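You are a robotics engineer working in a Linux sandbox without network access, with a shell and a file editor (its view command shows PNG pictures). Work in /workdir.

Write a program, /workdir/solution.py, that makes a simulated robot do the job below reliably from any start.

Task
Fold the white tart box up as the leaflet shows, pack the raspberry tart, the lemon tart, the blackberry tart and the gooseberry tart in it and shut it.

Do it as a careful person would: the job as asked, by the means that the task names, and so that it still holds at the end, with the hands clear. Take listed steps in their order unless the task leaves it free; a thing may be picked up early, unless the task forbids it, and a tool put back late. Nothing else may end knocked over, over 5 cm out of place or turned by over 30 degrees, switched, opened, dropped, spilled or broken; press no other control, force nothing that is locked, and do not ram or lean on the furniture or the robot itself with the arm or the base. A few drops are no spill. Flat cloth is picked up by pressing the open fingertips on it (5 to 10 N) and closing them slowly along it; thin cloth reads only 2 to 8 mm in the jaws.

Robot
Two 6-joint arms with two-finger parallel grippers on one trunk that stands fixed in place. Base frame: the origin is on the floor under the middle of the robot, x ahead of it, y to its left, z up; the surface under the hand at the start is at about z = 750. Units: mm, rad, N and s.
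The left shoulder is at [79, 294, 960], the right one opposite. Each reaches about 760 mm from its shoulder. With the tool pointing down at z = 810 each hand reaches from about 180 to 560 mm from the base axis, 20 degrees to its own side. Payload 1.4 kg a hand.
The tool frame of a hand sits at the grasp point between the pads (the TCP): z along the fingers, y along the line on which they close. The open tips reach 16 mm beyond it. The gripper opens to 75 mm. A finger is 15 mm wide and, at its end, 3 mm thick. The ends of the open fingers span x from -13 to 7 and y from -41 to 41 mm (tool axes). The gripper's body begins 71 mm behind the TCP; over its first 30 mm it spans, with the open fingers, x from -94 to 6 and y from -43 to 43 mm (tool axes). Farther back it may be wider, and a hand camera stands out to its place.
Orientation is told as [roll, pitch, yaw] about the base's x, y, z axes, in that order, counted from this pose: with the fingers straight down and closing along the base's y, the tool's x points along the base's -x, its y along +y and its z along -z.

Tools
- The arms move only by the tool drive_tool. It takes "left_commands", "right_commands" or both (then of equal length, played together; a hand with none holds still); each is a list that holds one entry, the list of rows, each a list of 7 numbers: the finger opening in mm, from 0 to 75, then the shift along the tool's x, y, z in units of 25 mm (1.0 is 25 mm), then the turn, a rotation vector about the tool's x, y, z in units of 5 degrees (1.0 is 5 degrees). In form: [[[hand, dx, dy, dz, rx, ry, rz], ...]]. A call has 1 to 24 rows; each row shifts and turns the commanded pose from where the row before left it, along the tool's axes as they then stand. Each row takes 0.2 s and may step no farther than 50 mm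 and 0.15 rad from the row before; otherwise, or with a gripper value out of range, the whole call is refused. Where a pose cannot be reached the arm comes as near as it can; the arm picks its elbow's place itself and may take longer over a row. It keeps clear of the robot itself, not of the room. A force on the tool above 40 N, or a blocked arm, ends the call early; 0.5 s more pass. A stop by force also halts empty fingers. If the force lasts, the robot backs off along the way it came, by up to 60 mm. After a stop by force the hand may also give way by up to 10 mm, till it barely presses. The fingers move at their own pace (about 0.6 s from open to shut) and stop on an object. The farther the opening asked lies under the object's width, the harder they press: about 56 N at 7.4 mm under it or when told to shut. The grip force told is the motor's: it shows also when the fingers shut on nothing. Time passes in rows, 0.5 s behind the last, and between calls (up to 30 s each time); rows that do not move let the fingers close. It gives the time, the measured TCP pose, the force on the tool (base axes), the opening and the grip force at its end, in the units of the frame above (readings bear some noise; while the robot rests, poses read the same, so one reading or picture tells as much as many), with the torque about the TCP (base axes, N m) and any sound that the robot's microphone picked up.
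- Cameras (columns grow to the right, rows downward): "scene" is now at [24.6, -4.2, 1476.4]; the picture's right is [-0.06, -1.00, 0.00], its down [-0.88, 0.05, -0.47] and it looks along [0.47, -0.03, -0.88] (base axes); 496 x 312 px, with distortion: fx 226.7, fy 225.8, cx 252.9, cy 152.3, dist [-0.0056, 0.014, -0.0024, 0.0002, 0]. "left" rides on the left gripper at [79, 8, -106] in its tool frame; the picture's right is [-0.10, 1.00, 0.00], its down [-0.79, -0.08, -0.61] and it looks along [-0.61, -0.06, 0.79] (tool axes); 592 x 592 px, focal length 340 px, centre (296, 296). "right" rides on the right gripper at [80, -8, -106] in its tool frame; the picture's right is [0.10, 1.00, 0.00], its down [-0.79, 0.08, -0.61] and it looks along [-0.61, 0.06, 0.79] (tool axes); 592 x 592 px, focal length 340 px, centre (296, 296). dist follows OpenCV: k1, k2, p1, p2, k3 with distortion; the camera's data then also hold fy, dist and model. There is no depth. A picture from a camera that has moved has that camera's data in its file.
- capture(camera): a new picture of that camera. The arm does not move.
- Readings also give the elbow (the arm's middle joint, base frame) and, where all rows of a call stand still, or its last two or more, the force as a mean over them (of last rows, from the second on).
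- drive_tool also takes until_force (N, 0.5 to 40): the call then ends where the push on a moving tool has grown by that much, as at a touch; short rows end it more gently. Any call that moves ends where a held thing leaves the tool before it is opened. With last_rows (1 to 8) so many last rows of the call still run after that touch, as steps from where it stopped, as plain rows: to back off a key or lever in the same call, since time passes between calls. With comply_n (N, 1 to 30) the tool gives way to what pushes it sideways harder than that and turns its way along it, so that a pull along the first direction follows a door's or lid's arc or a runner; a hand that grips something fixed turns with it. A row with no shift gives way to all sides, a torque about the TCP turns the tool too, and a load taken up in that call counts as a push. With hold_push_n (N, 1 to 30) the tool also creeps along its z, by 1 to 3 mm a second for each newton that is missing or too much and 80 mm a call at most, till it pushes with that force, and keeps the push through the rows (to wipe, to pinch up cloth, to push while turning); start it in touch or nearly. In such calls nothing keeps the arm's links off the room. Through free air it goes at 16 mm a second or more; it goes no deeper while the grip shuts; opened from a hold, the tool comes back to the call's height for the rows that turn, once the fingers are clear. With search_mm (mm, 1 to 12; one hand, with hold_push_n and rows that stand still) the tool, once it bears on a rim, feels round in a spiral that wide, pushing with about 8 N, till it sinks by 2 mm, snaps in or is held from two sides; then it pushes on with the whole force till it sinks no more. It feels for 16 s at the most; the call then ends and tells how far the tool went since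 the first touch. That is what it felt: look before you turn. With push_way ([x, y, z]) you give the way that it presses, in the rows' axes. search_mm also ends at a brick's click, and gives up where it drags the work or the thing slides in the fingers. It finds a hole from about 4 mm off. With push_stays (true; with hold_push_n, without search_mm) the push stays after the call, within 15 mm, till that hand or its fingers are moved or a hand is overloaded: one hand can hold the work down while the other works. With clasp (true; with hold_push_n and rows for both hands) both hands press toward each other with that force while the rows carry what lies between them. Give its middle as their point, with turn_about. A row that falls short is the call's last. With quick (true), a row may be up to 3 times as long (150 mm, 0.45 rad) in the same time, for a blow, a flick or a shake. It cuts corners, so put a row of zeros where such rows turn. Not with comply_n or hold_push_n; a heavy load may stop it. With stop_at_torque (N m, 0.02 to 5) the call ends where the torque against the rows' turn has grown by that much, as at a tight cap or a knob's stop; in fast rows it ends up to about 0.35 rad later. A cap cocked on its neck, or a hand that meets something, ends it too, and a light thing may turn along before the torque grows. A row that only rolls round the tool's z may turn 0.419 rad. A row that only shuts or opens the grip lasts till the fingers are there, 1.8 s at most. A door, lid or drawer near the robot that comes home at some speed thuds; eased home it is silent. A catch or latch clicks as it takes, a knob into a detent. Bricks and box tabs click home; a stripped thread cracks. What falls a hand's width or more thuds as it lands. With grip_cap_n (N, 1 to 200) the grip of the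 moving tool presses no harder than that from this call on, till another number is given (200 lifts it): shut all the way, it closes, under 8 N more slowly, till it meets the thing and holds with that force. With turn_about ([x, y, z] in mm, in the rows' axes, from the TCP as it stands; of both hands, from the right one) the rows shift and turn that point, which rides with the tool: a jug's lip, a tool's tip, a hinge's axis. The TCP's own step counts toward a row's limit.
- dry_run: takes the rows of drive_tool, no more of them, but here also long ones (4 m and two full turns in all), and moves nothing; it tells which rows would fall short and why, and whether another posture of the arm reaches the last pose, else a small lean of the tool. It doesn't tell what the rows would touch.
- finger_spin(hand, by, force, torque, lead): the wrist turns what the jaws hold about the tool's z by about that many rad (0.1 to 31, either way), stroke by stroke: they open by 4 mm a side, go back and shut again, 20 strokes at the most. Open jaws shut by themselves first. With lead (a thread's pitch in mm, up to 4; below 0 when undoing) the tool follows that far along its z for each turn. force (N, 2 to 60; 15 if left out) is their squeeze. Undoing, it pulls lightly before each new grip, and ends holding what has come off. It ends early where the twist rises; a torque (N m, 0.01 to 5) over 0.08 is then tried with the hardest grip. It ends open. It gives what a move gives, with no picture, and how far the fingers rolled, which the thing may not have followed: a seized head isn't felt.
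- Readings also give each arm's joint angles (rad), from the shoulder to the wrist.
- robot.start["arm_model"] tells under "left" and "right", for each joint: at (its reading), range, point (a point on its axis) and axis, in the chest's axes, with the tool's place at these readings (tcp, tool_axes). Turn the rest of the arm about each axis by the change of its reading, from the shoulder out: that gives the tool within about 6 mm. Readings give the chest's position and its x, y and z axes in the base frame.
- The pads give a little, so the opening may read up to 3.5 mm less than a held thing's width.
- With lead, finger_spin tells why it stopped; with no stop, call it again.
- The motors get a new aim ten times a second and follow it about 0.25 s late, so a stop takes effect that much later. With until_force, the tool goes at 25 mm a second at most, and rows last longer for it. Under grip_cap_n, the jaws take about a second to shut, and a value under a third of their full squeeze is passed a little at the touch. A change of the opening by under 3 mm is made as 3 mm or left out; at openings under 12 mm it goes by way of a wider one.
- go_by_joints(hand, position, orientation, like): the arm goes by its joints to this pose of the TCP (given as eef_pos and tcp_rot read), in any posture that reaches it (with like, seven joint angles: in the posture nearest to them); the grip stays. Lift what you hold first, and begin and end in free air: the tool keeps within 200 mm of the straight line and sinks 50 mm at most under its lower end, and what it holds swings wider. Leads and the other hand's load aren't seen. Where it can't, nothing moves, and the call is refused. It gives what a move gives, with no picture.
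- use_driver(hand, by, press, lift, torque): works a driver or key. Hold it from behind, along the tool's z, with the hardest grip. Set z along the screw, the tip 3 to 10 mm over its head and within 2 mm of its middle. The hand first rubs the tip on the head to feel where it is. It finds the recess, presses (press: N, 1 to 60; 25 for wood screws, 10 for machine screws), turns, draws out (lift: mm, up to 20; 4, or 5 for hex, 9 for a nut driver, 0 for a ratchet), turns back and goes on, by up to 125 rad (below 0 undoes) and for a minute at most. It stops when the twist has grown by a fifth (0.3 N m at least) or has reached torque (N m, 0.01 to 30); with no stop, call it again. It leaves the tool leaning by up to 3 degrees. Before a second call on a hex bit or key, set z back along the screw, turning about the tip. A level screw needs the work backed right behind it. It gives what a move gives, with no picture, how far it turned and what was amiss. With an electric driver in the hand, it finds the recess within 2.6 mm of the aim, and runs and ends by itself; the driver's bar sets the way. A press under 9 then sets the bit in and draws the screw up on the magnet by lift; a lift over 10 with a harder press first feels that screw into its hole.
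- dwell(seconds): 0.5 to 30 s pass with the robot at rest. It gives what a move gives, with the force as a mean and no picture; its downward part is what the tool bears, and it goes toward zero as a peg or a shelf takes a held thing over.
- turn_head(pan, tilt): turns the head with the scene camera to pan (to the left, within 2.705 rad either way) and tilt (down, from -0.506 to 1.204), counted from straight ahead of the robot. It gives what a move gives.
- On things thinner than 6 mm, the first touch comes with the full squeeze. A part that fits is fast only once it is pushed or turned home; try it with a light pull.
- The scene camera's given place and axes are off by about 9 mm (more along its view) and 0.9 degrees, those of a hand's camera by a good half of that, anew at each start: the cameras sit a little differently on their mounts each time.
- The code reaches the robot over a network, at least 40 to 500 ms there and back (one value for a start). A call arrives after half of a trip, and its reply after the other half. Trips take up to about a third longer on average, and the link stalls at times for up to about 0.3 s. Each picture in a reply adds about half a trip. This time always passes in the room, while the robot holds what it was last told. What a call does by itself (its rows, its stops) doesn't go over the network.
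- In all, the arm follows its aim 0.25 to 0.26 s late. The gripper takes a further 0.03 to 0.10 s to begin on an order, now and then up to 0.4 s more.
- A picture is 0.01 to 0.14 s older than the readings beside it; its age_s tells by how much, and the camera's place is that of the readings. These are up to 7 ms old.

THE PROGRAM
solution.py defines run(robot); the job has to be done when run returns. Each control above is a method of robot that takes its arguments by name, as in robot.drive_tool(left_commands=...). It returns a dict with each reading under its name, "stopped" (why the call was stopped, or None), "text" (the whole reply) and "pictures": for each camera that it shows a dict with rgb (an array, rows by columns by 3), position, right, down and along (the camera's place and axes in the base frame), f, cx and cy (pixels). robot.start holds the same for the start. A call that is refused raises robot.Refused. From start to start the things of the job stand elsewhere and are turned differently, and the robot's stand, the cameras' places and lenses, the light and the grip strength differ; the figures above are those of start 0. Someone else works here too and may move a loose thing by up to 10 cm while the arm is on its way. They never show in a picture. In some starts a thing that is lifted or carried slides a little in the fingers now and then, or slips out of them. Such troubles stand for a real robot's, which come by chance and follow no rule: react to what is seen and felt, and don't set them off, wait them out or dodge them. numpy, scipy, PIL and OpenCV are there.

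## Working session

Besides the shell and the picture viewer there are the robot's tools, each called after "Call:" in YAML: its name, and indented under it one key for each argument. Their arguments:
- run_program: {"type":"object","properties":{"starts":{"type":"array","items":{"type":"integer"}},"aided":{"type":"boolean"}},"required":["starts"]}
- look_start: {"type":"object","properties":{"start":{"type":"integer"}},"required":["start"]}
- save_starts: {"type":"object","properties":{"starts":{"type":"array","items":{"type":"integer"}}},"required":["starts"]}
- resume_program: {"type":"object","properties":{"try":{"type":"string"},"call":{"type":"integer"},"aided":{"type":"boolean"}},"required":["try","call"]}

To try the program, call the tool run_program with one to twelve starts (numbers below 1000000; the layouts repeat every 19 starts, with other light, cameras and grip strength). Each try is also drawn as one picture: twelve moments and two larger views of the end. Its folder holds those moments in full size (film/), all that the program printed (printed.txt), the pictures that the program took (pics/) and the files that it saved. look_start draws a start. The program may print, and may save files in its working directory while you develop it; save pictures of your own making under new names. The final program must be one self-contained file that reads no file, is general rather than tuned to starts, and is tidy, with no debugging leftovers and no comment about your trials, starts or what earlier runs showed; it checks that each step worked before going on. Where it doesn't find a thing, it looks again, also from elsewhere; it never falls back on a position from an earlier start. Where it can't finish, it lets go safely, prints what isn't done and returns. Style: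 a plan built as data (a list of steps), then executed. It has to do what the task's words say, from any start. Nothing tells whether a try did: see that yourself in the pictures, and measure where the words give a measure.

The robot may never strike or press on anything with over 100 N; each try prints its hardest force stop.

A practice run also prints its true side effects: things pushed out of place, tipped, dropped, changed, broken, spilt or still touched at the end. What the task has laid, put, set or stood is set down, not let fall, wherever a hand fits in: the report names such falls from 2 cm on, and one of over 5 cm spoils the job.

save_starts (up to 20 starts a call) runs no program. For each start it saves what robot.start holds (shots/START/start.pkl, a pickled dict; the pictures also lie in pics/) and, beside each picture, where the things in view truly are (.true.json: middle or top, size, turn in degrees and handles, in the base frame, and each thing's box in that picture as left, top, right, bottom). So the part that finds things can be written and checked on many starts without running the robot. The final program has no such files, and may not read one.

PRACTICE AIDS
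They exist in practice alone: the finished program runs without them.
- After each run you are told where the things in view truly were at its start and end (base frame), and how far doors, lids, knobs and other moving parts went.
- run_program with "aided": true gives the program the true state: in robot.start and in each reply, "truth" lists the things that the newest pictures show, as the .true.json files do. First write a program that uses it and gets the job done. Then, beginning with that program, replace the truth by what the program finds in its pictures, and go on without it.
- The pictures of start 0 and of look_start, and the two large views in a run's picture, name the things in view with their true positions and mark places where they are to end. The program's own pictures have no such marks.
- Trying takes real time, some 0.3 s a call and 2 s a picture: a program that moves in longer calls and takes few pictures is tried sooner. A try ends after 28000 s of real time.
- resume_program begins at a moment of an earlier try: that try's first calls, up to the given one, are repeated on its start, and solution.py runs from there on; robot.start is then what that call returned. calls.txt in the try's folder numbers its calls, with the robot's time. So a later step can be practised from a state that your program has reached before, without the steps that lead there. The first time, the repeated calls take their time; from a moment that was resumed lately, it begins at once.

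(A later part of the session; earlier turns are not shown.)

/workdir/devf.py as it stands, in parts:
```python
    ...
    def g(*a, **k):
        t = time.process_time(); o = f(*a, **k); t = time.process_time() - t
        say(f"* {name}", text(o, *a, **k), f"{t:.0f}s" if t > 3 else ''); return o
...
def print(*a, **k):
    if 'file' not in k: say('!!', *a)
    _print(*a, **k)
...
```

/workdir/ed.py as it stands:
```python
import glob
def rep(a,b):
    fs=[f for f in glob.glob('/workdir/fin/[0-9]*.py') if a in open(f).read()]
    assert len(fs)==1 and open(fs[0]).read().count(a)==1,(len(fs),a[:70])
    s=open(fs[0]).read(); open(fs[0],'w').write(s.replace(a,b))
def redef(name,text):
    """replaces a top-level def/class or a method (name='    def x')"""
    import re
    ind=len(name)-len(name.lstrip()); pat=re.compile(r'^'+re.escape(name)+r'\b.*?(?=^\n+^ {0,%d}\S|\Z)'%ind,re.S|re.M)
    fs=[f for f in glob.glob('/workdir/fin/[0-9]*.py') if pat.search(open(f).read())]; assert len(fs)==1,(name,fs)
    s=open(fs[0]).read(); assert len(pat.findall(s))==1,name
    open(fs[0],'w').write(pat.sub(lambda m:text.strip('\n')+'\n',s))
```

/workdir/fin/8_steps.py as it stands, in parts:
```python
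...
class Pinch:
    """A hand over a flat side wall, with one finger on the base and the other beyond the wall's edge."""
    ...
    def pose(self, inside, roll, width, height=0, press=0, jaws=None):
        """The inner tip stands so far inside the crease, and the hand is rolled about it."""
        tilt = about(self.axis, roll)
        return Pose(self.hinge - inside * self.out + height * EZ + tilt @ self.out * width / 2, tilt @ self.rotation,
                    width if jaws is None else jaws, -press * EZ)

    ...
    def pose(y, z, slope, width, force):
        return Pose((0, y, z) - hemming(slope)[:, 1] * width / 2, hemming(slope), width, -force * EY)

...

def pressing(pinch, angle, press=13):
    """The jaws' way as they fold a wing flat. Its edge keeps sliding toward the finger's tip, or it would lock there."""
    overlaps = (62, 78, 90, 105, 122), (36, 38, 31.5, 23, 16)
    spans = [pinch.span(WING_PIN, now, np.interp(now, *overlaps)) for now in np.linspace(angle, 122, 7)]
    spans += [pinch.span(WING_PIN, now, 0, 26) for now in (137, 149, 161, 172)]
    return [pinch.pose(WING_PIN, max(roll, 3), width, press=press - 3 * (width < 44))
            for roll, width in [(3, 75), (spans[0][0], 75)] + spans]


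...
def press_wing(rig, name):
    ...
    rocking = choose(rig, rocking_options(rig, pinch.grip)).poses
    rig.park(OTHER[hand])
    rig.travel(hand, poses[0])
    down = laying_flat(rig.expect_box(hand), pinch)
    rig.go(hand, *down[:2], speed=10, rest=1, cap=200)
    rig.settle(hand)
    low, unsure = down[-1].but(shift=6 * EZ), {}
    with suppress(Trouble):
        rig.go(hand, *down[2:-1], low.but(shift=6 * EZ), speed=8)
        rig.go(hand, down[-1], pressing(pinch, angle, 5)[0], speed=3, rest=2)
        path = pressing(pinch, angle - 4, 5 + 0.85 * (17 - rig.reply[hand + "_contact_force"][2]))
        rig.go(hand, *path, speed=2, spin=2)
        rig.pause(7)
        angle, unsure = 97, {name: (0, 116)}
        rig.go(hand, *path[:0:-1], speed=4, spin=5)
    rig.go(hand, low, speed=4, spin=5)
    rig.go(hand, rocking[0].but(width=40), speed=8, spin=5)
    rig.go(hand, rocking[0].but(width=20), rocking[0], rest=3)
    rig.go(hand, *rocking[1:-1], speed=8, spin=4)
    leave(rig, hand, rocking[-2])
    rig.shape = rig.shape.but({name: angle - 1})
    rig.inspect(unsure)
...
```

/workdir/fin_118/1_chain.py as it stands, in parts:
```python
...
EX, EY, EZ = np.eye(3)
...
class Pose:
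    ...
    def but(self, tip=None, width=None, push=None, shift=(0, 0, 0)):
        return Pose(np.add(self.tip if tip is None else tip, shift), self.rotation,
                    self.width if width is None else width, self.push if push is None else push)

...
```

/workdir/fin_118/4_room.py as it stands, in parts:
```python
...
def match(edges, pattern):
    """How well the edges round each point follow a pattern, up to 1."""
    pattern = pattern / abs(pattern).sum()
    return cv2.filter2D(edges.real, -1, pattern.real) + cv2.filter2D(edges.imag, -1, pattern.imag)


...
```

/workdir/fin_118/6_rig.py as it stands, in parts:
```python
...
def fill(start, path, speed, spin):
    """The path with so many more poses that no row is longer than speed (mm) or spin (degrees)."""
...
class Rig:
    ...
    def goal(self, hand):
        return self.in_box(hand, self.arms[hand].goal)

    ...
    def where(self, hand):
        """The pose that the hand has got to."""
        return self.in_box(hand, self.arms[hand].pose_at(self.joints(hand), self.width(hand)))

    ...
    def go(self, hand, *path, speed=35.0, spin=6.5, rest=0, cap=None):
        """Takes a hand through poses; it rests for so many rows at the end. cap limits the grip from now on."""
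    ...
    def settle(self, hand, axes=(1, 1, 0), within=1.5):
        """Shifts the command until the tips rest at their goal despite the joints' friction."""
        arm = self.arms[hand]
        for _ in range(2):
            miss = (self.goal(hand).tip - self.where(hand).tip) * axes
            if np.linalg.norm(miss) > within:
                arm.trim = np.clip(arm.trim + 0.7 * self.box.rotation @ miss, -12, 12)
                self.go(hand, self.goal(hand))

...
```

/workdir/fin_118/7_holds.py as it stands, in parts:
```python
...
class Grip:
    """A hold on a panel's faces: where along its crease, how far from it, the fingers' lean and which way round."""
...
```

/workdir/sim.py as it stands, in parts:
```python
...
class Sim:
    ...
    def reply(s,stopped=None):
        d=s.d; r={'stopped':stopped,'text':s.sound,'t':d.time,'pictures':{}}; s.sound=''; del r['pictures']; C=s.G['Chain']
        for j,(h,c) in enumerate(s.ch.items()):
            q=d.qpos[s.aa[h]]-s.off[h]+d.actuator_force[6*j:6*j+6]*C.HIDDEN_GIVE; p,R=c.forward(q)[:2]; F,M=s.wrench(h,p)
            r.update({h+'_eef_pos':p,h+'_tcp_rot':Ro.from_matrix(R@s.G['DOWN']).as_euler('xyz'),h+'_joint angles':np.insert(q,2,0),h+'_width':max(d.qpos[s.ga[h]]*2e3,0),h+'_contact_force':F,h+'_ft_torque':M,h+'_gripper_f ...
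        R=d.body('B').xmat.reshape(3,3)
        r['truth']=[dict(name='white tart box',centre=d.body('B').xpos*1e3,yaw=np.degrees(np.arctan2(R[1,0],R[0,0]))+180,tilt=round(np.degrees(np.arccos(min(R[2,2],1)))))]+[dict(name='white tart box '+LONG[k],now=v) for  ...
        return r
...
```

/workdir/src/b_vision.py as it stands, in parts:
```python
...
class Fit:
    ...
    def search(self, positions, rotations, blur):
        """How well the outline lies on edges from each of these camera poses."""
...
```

```bash
cd /workdir && ./N 116/15 424 437 | cut -c1-110; ./N 116/21 362 375 | cut -c1-110 | head -8; ./N 116/30 366 379 | cut -c1-110 | head -8; python3 - <<'E'
from ld import *
p=Pinch(Grip('far wing',0,27,0,1)); path=pressing(p,84,13); n=0
for a,b in zip(path,path[1:]):
    n+=len(fill(a,[b],2,2)); print(n,b.tip,round(b.width,1),round(np.degrees(np.arcsin(abs(b.rotation[2,1]))),1))
E
```

```text
#424 r g[74,-240,5] e[-3,1,1] w74 G0 F[4,3,23] B[360,-194,-9]z800 BW32 FBe87 FFe90 FS91 FW90 FWg89 IW98 NBe87 
!#425 stopped in row 23 (right hand): the force on the tool passed its limit at 47 N (the readings are from af
#426 r g[52,-239,16] e[0,0,0] w40 G2 F[-4,2,10] FWg123
#427 r g[74,-240,3] e[6,0,2] w74 G0 F[-1,0,7] B[360,-194,-9]z799 FWg89
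#428 r g[80,-240,11] e[-7,1,-2] w40 G0 F[4,0,-2] B[361,-194,-9]z799 FWg90
#429 r g[80,-240,11] e[-1,1,-2] w2 G55 F[0,1,0] B[358,-192,-10]z798 FWg98 LID-2
#430 r g[80,-214,86] e[1,2,-2] w2 G55 F[-5,-2,1] B[359,-176,-8]z757 BW31 FWg96 LID-3
#431 r g[80,-214,86] e[0,1,-2] w2 G55 F[-3,-1,0] B[360,-178,-8]z756
#432 r g[71,-189,133] e[1,0,-3] w40 G0 F[1,0,-3] B[359,-178,-9] FWg89
#433 r g[-8,-195,173] e[1,0,-1] w74 G0 F[0,0,-2]
= #434 hand r45 share0.97 len860 moved[2,3,0] err[8,-7,-2] cam[0,0,1] FWg=93/89
== 13 fold the flap in #434 t1106
* best_place [367,-185,-11]->[367,-185,-11] hint(410, -130, 0) worth[16] space30
* choose right comfort40 cost4 flap al-45 lean36 f1
#435 r g[13,-336,145] e[-2,2,0] w71 G0 F[0,0,2]
= #436 hand r25 share1.00 len532 moved[5,1,0] err[13,-6,-1] cam[0,0,0]
#437 r g[45,-304,115] e[-2,1,-1] w71 G0 F[-1,0,2]
#362 r g[74,-240,5] e[-4,1,3] w74 G0 F[4,4,29] B[374,-118,-12]z799 BW32 FBe89 FFe90 FS90 FW90 FWg88 IW99 NBe87
!#363 stopped in row 23 (right hand): the force on the tool passed its limit at 49 N (the readings are from af
#364 r g[55,-239,17] e[0,0,0] w45 G2 F[-5,2,7] FWg124
#365 r g[74,-240,3] e[2,0,4] w74 G0 F[0,3,14] B[375,-118,-12]z799 BW31 FWg89
#366 r g[80,-240,11] e[-13,0,-2] w40 G2 F[1,1,2] B[374,-118,-12]z799 FWg96
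#367 r g[80,-240,11] e[-2,0,0] w2 G55 F[2,1,-1] B[368,-116,-13]z798 FWg99
#368 r g[80,-213,87] e[0,0,-1] w2 G55 F[-3,-3,1] B[373,-104,-12] BW33 FWg98 LID-2
#369 r g[80,-213,87] e[-1,0,-1] w2 G55 F[1,0,2] B[372,-104,-12] BW34 FWg99
#366 r g[74,-240,5] e[-3,-1,2] w74 G0 F[3,2,20] B[375,-156,-10]z800 BW32 FBe89 FFe90 FS92 FW90 FWg88 IW99 NBe8
!#367 stopped in row 24 (right hand): the force on the tool passed its limit at 41 N (the readings are from af
#368 r g[54,-241,19] e[0,0,0] w40 G0 F[-6,3,10] FWg122
#369 r g[74,-240,3] e[9,-1,3] w74 G0 F[0,1,10] B[379,-157,-10]z800 FWg89
#370 r g[80,-240,11] e[-9,-1,-2] w40 G0 F[3,0,0] FWg93
#371 r g[80,-240,11] e[-2,-1,-1] w2 G56 F[2,0,0] B[370,-156,-10]z799 BW31 FWg99
#372 r g[80,-213,88] e[0,1,-3] w2 G57 F[-3,-1,2] B[373,-137,-9]z754 BW32 FWg97 LID-3
#373 r g[80,-213,88] e[-1,0,-2] w2 G57 F[-3,-2,0] B[373,-139,-9]z754 FWg98 LID-2
3 [  73.7 -240.     7.7] 75.0 7.2
9 [  63.4 -240.     6.4] 54.1 7.2
12 [  62.1 -240.     8.4] 52.4 12.0
15 [  60.6 -240.    10.4] 50.4 16.9
18 [  58.9 -240.    12. ] 48.2 22.0
21 [  56.8 -240.    13.1] 45.4 26.4
24 [  54.7 -240.    13.7] 42.2 30.4
27 [  52.5 -240.    14. ] 38.9 34.5
29 [  49.5 -240.    11.9] 31.5 34.3
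31 [  47.9 -240.     9.7] 26.4 30.5
36 [  46.7 -240.     7.2] 22.1 22.5
42 [  46.1 -240.     4.8] 19.6 10.6
```

```bash
cd /workdir && python3 - <<'E'
import glob,re
for f in sorted(glob.glob('runs/118_start*/log.txt')):
    L=open(f).read().split('\n'); out=[]
    for i,l in enumerate(L):
        m=re.match(r' #(\d+) r g\[(-?)4[56],(-\d+),[3-6]\] e(\S+) w(\S+) G(\d+) F(\S+)',l)
        if m:
            P=[re.match(r' #\d+ r g(\S+) e(\S+) w\S+ G\d+ F(\S+)',L[i-k]) for k in (2,1)]; k='NW' if m[2] else 'FWg'
            a=re.search(k+r'(\d+)',l); (g0,e0,f0),(g1,e1,f1)=[[eval(x)[2] for x in p.groups()] for p in P]
            out.append(f"{k[0]}{a[1]}: e{e0}>{e1} F{f0}>{f1}")
    print(f[14:16],' | '.join(out))
E
```

```text
40 
44 N88: e-1>2 F4>25 | N107: e0>2 F2>16 | N99: e1>2 F2>20 | N88: e-1>2 F3>24 | F109: e-2>4 F1>17 | F108: e-1>4 F2>19
45 N101: e1>4 F3>20 | N163: e2>3 F2>12 | F169: e2>5 F2>10
46 N91: e-1>2 F2>29 | N89: e-3>2 F3>31 | N89: e-2>2 F3>27 | N90: e-2>1 F2>20 | F108: e-2>3 F2>18 | F111: e-1>2 F2>16 | F106: e-3>3 F2>18 | F165: e-1>1 F2>13
48 N167: e-1>1 F3>10 | F170: e1>1 F3>8
50 N89: e-4>2 F2>27 | N89: e-4>1 F2>22 | N107: e-2>1 F2>19 | F117: e-3>1 F2>14 | F156: e-3>1 F2>13
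52 N88: e-1>2 F2>20 | N88: e-1>4 F2>26 | F171: e-1>1 F2>11
53 
55 N166: e0>1 F2>10 | F167: e1>1 F2>8
56 N92: e0>3 F2>24 | N90: e-1>2 F2>24 | N90: e0>2 F2>25 | F142: e0>3 F2>15 | F104: e0>6 F2>20
```

```bash
cd /workdir && cat > e122.py <<'E'
from ed import *
rep('def pressing(pinch, angle, press=13):','def pressing(pinch, angle, press=12):')
rep('''        rig.go(hand, *down[2:-1], low.but(shift=6 * EZ), speed=8)
        rig.go(hand, down[-1], pressing(pinch, angle, 5)[0], speed=3, rest=2)
        path = pressing(pinch, angle - 4, 5 + 0.85 * (17 - rig.reply[hand + "_contact_force"][2]))
''','''        rig.go(hand, *down[2:-1], low.but(shift=6 * EZ), speed=8)
        free = rig.miss(hand)[2]
        rig.go(hand, down[-1], pressing(pinch, angle, 5)[0], speed=3, rest=2)
        higher = np.clip(rig.miss(hand)[2] - free - 1, -2, 7)
        path = [pose.but(shift=higher * EZ) for pose in pressing(pinch, angle - 4)]
''')
redef('    def lag','''
    def miss(self, hand):
        """From the finger tips' goal to where they are."""
        return self.where(hand).tip - self.goal(hand).tip

    def lag(self, hand):
        return np.linalg.norm(self.miss(hand))
''')
rep("miss = (self.goal(hand).tip - self.where(hand).tip) * axes","miss = self.miss(hand) * axes")
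rep("np.clip(arm.trim + 0.7 * self.box.rotation @ miss","np.clip(arm.trim - 0.7 * self.box.rotation @ miss")
E
python3 e122.py && python3 ov.py 118/44 460,464,466 430 && echo ok
```

```text
460 Trouble('the box is not where it should be')
ok
```

View /workdir/v/a.png

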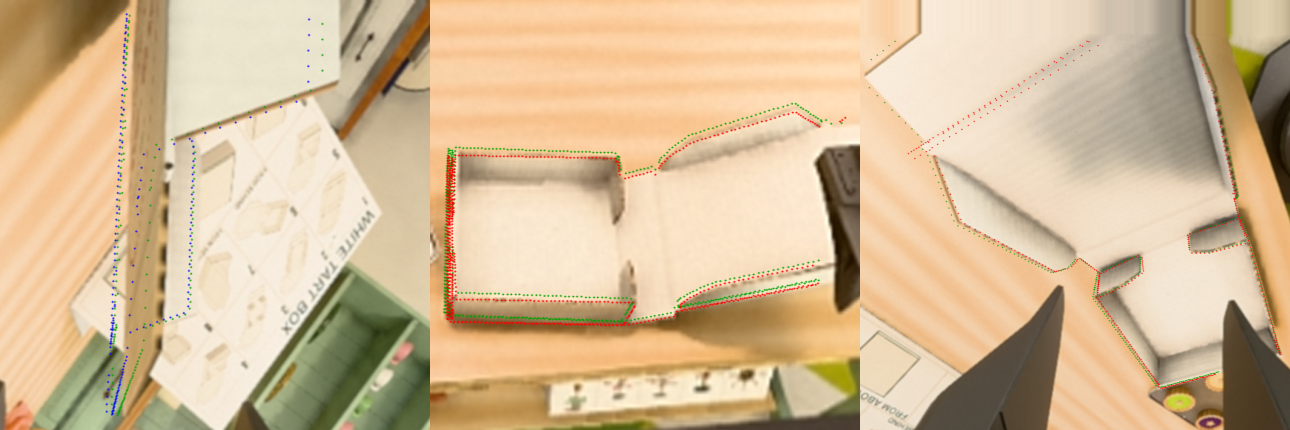

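```bash
cd /workdir; wc -l fin/*; cat fin/9_plan*
```

```text
   244 fin/1_chain.py
   137 fin/2_card.py
   333 fin/3_vision.py
   144 fin/4_room.py
   126 fin/5_arm.py
   326 fin/6_rig.py
   219 fin/7_holds.py
   900 fin/8_steps.py
    79 fin/9_plan.py
  2508 total
# ---------------------------------------------------------------- the plan

# wanted: the least angles that creases must keep for the step to count; moved: the creases that it may leave anywhere;
# look: how to see what a failed attempt has left, if the usual way does not serve.
Step = namedtuple("Step", "name action arguments wanted moved look", defaults=[(), {}, (), None])
EARS = ("far front ear", "far back ear", "near back ear", "near front ear")
PLAN = [
    Step("find the blank and the tarts", find_things),
    Step("learn the arms' errors", calibrate),
    Step("stand one side up", stand_sides, (1,), moved=SIDES),
    Step("stand the other side up", stand_sides, (2,), moved=SIDES),
    Step("turn the four ears in", fold_ears, (EARS,), dict.fromkeys(EARS, 60)),
    Step("raise the front wall", tip_box, ("front wall", 78, 96, 35, (390, -275, 5)), {"front wall": 24}),
    Step("lock the inner wall", hem, moved=("front wall", "wall top", "inner wall")),
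    Step("raise the back wall", raise_back_wall, (), {"back wall": 18}),
    Step("start the near wing", bend_wing, ("near wing",), {"near wing": 48}),
    *(Step(f"bend the {name}", bend_wing, (name,), {name: 72}) for name in WINGS[::-1]),
    *(Step(f"press the {name} in", press_wing, (name,), {name: 94}) for name in WINGS),
    Step("fold the flap in", fold_flap, ("flap", 96, SHUTTING_PLACE), {"flap": 44}),
    Step("set the box ready", make_ready),
    *(Step(f"pack the {name} tart", pack, (name,)) for name in FILLINGS),
    Step("see that all four are in", check_tarts),
    Step("shut the lid", shut_lid, look=see_lid),
]


def let_go(rig):
    """Opens the hands where they are and draws them back into free air."""
    for hand, arm in rig.arms.items():
        arm.holding = False
        if not rig.is_parked(hand):
            with suppress(Trouble):
                pose = rig.where(hand)
                wide = pose.but(width=min(max(pose.width + 14, 60), 75))
                rig.go(hand, pose.but(width=pose.width + 14), wide, rest=3, cap=200)
                rig.go(hand, wide.back(45), wide.back(45).but(shift=25 * EZ), speed=10)


def recover(rig, step):
    """Lets go and looks how things stand; says whether that has become clear."""
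    let_go(rig)
    names = [name for name in (*step.wanted, *step.moved) if name not in SIDES + EARS or rig.shape[name] < 77]
    unsure = {name: (-22 if name in EARS else 0, step.wanted.get(name, 74) + 28) for name in names}
    with suppress(Trouble):
        if step.look:
            step.look(rig)
        elif rig.tints:
            rig.survey(unsure)
            rig.inspect(unsure, 20, 6)
        return True
    return False


def carry_out(rig, step):
    """Tries a step until it is seen to have worked; says whether it has."""
    for attempt in range(5):
        rig.attempt = attempt
        try:
            step.action(rig, *step.arguments)
        except Trouble as trouble:
            print(f"{step.name}: {trouble}")
            if not (recover(rig, step) and step.wanted):
                continue
        if all(rig.shape[name] >= least - 2 * attempt for name, least in step.wanted.items()):
            return True
    return False


def run(robot):
    rig = Rig(robot)
    for i, step in enumerate(PLAN):
        if not carry_out(rig, step):
            let_go(rig)
            print("Not done:", "; ".join(rest.name for rest in PLAN[i:]))
            break
    else:
        print("The box is folded, packed and shut.")
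    with suppress(Trouble):
        rig.park(*HANDS)
```

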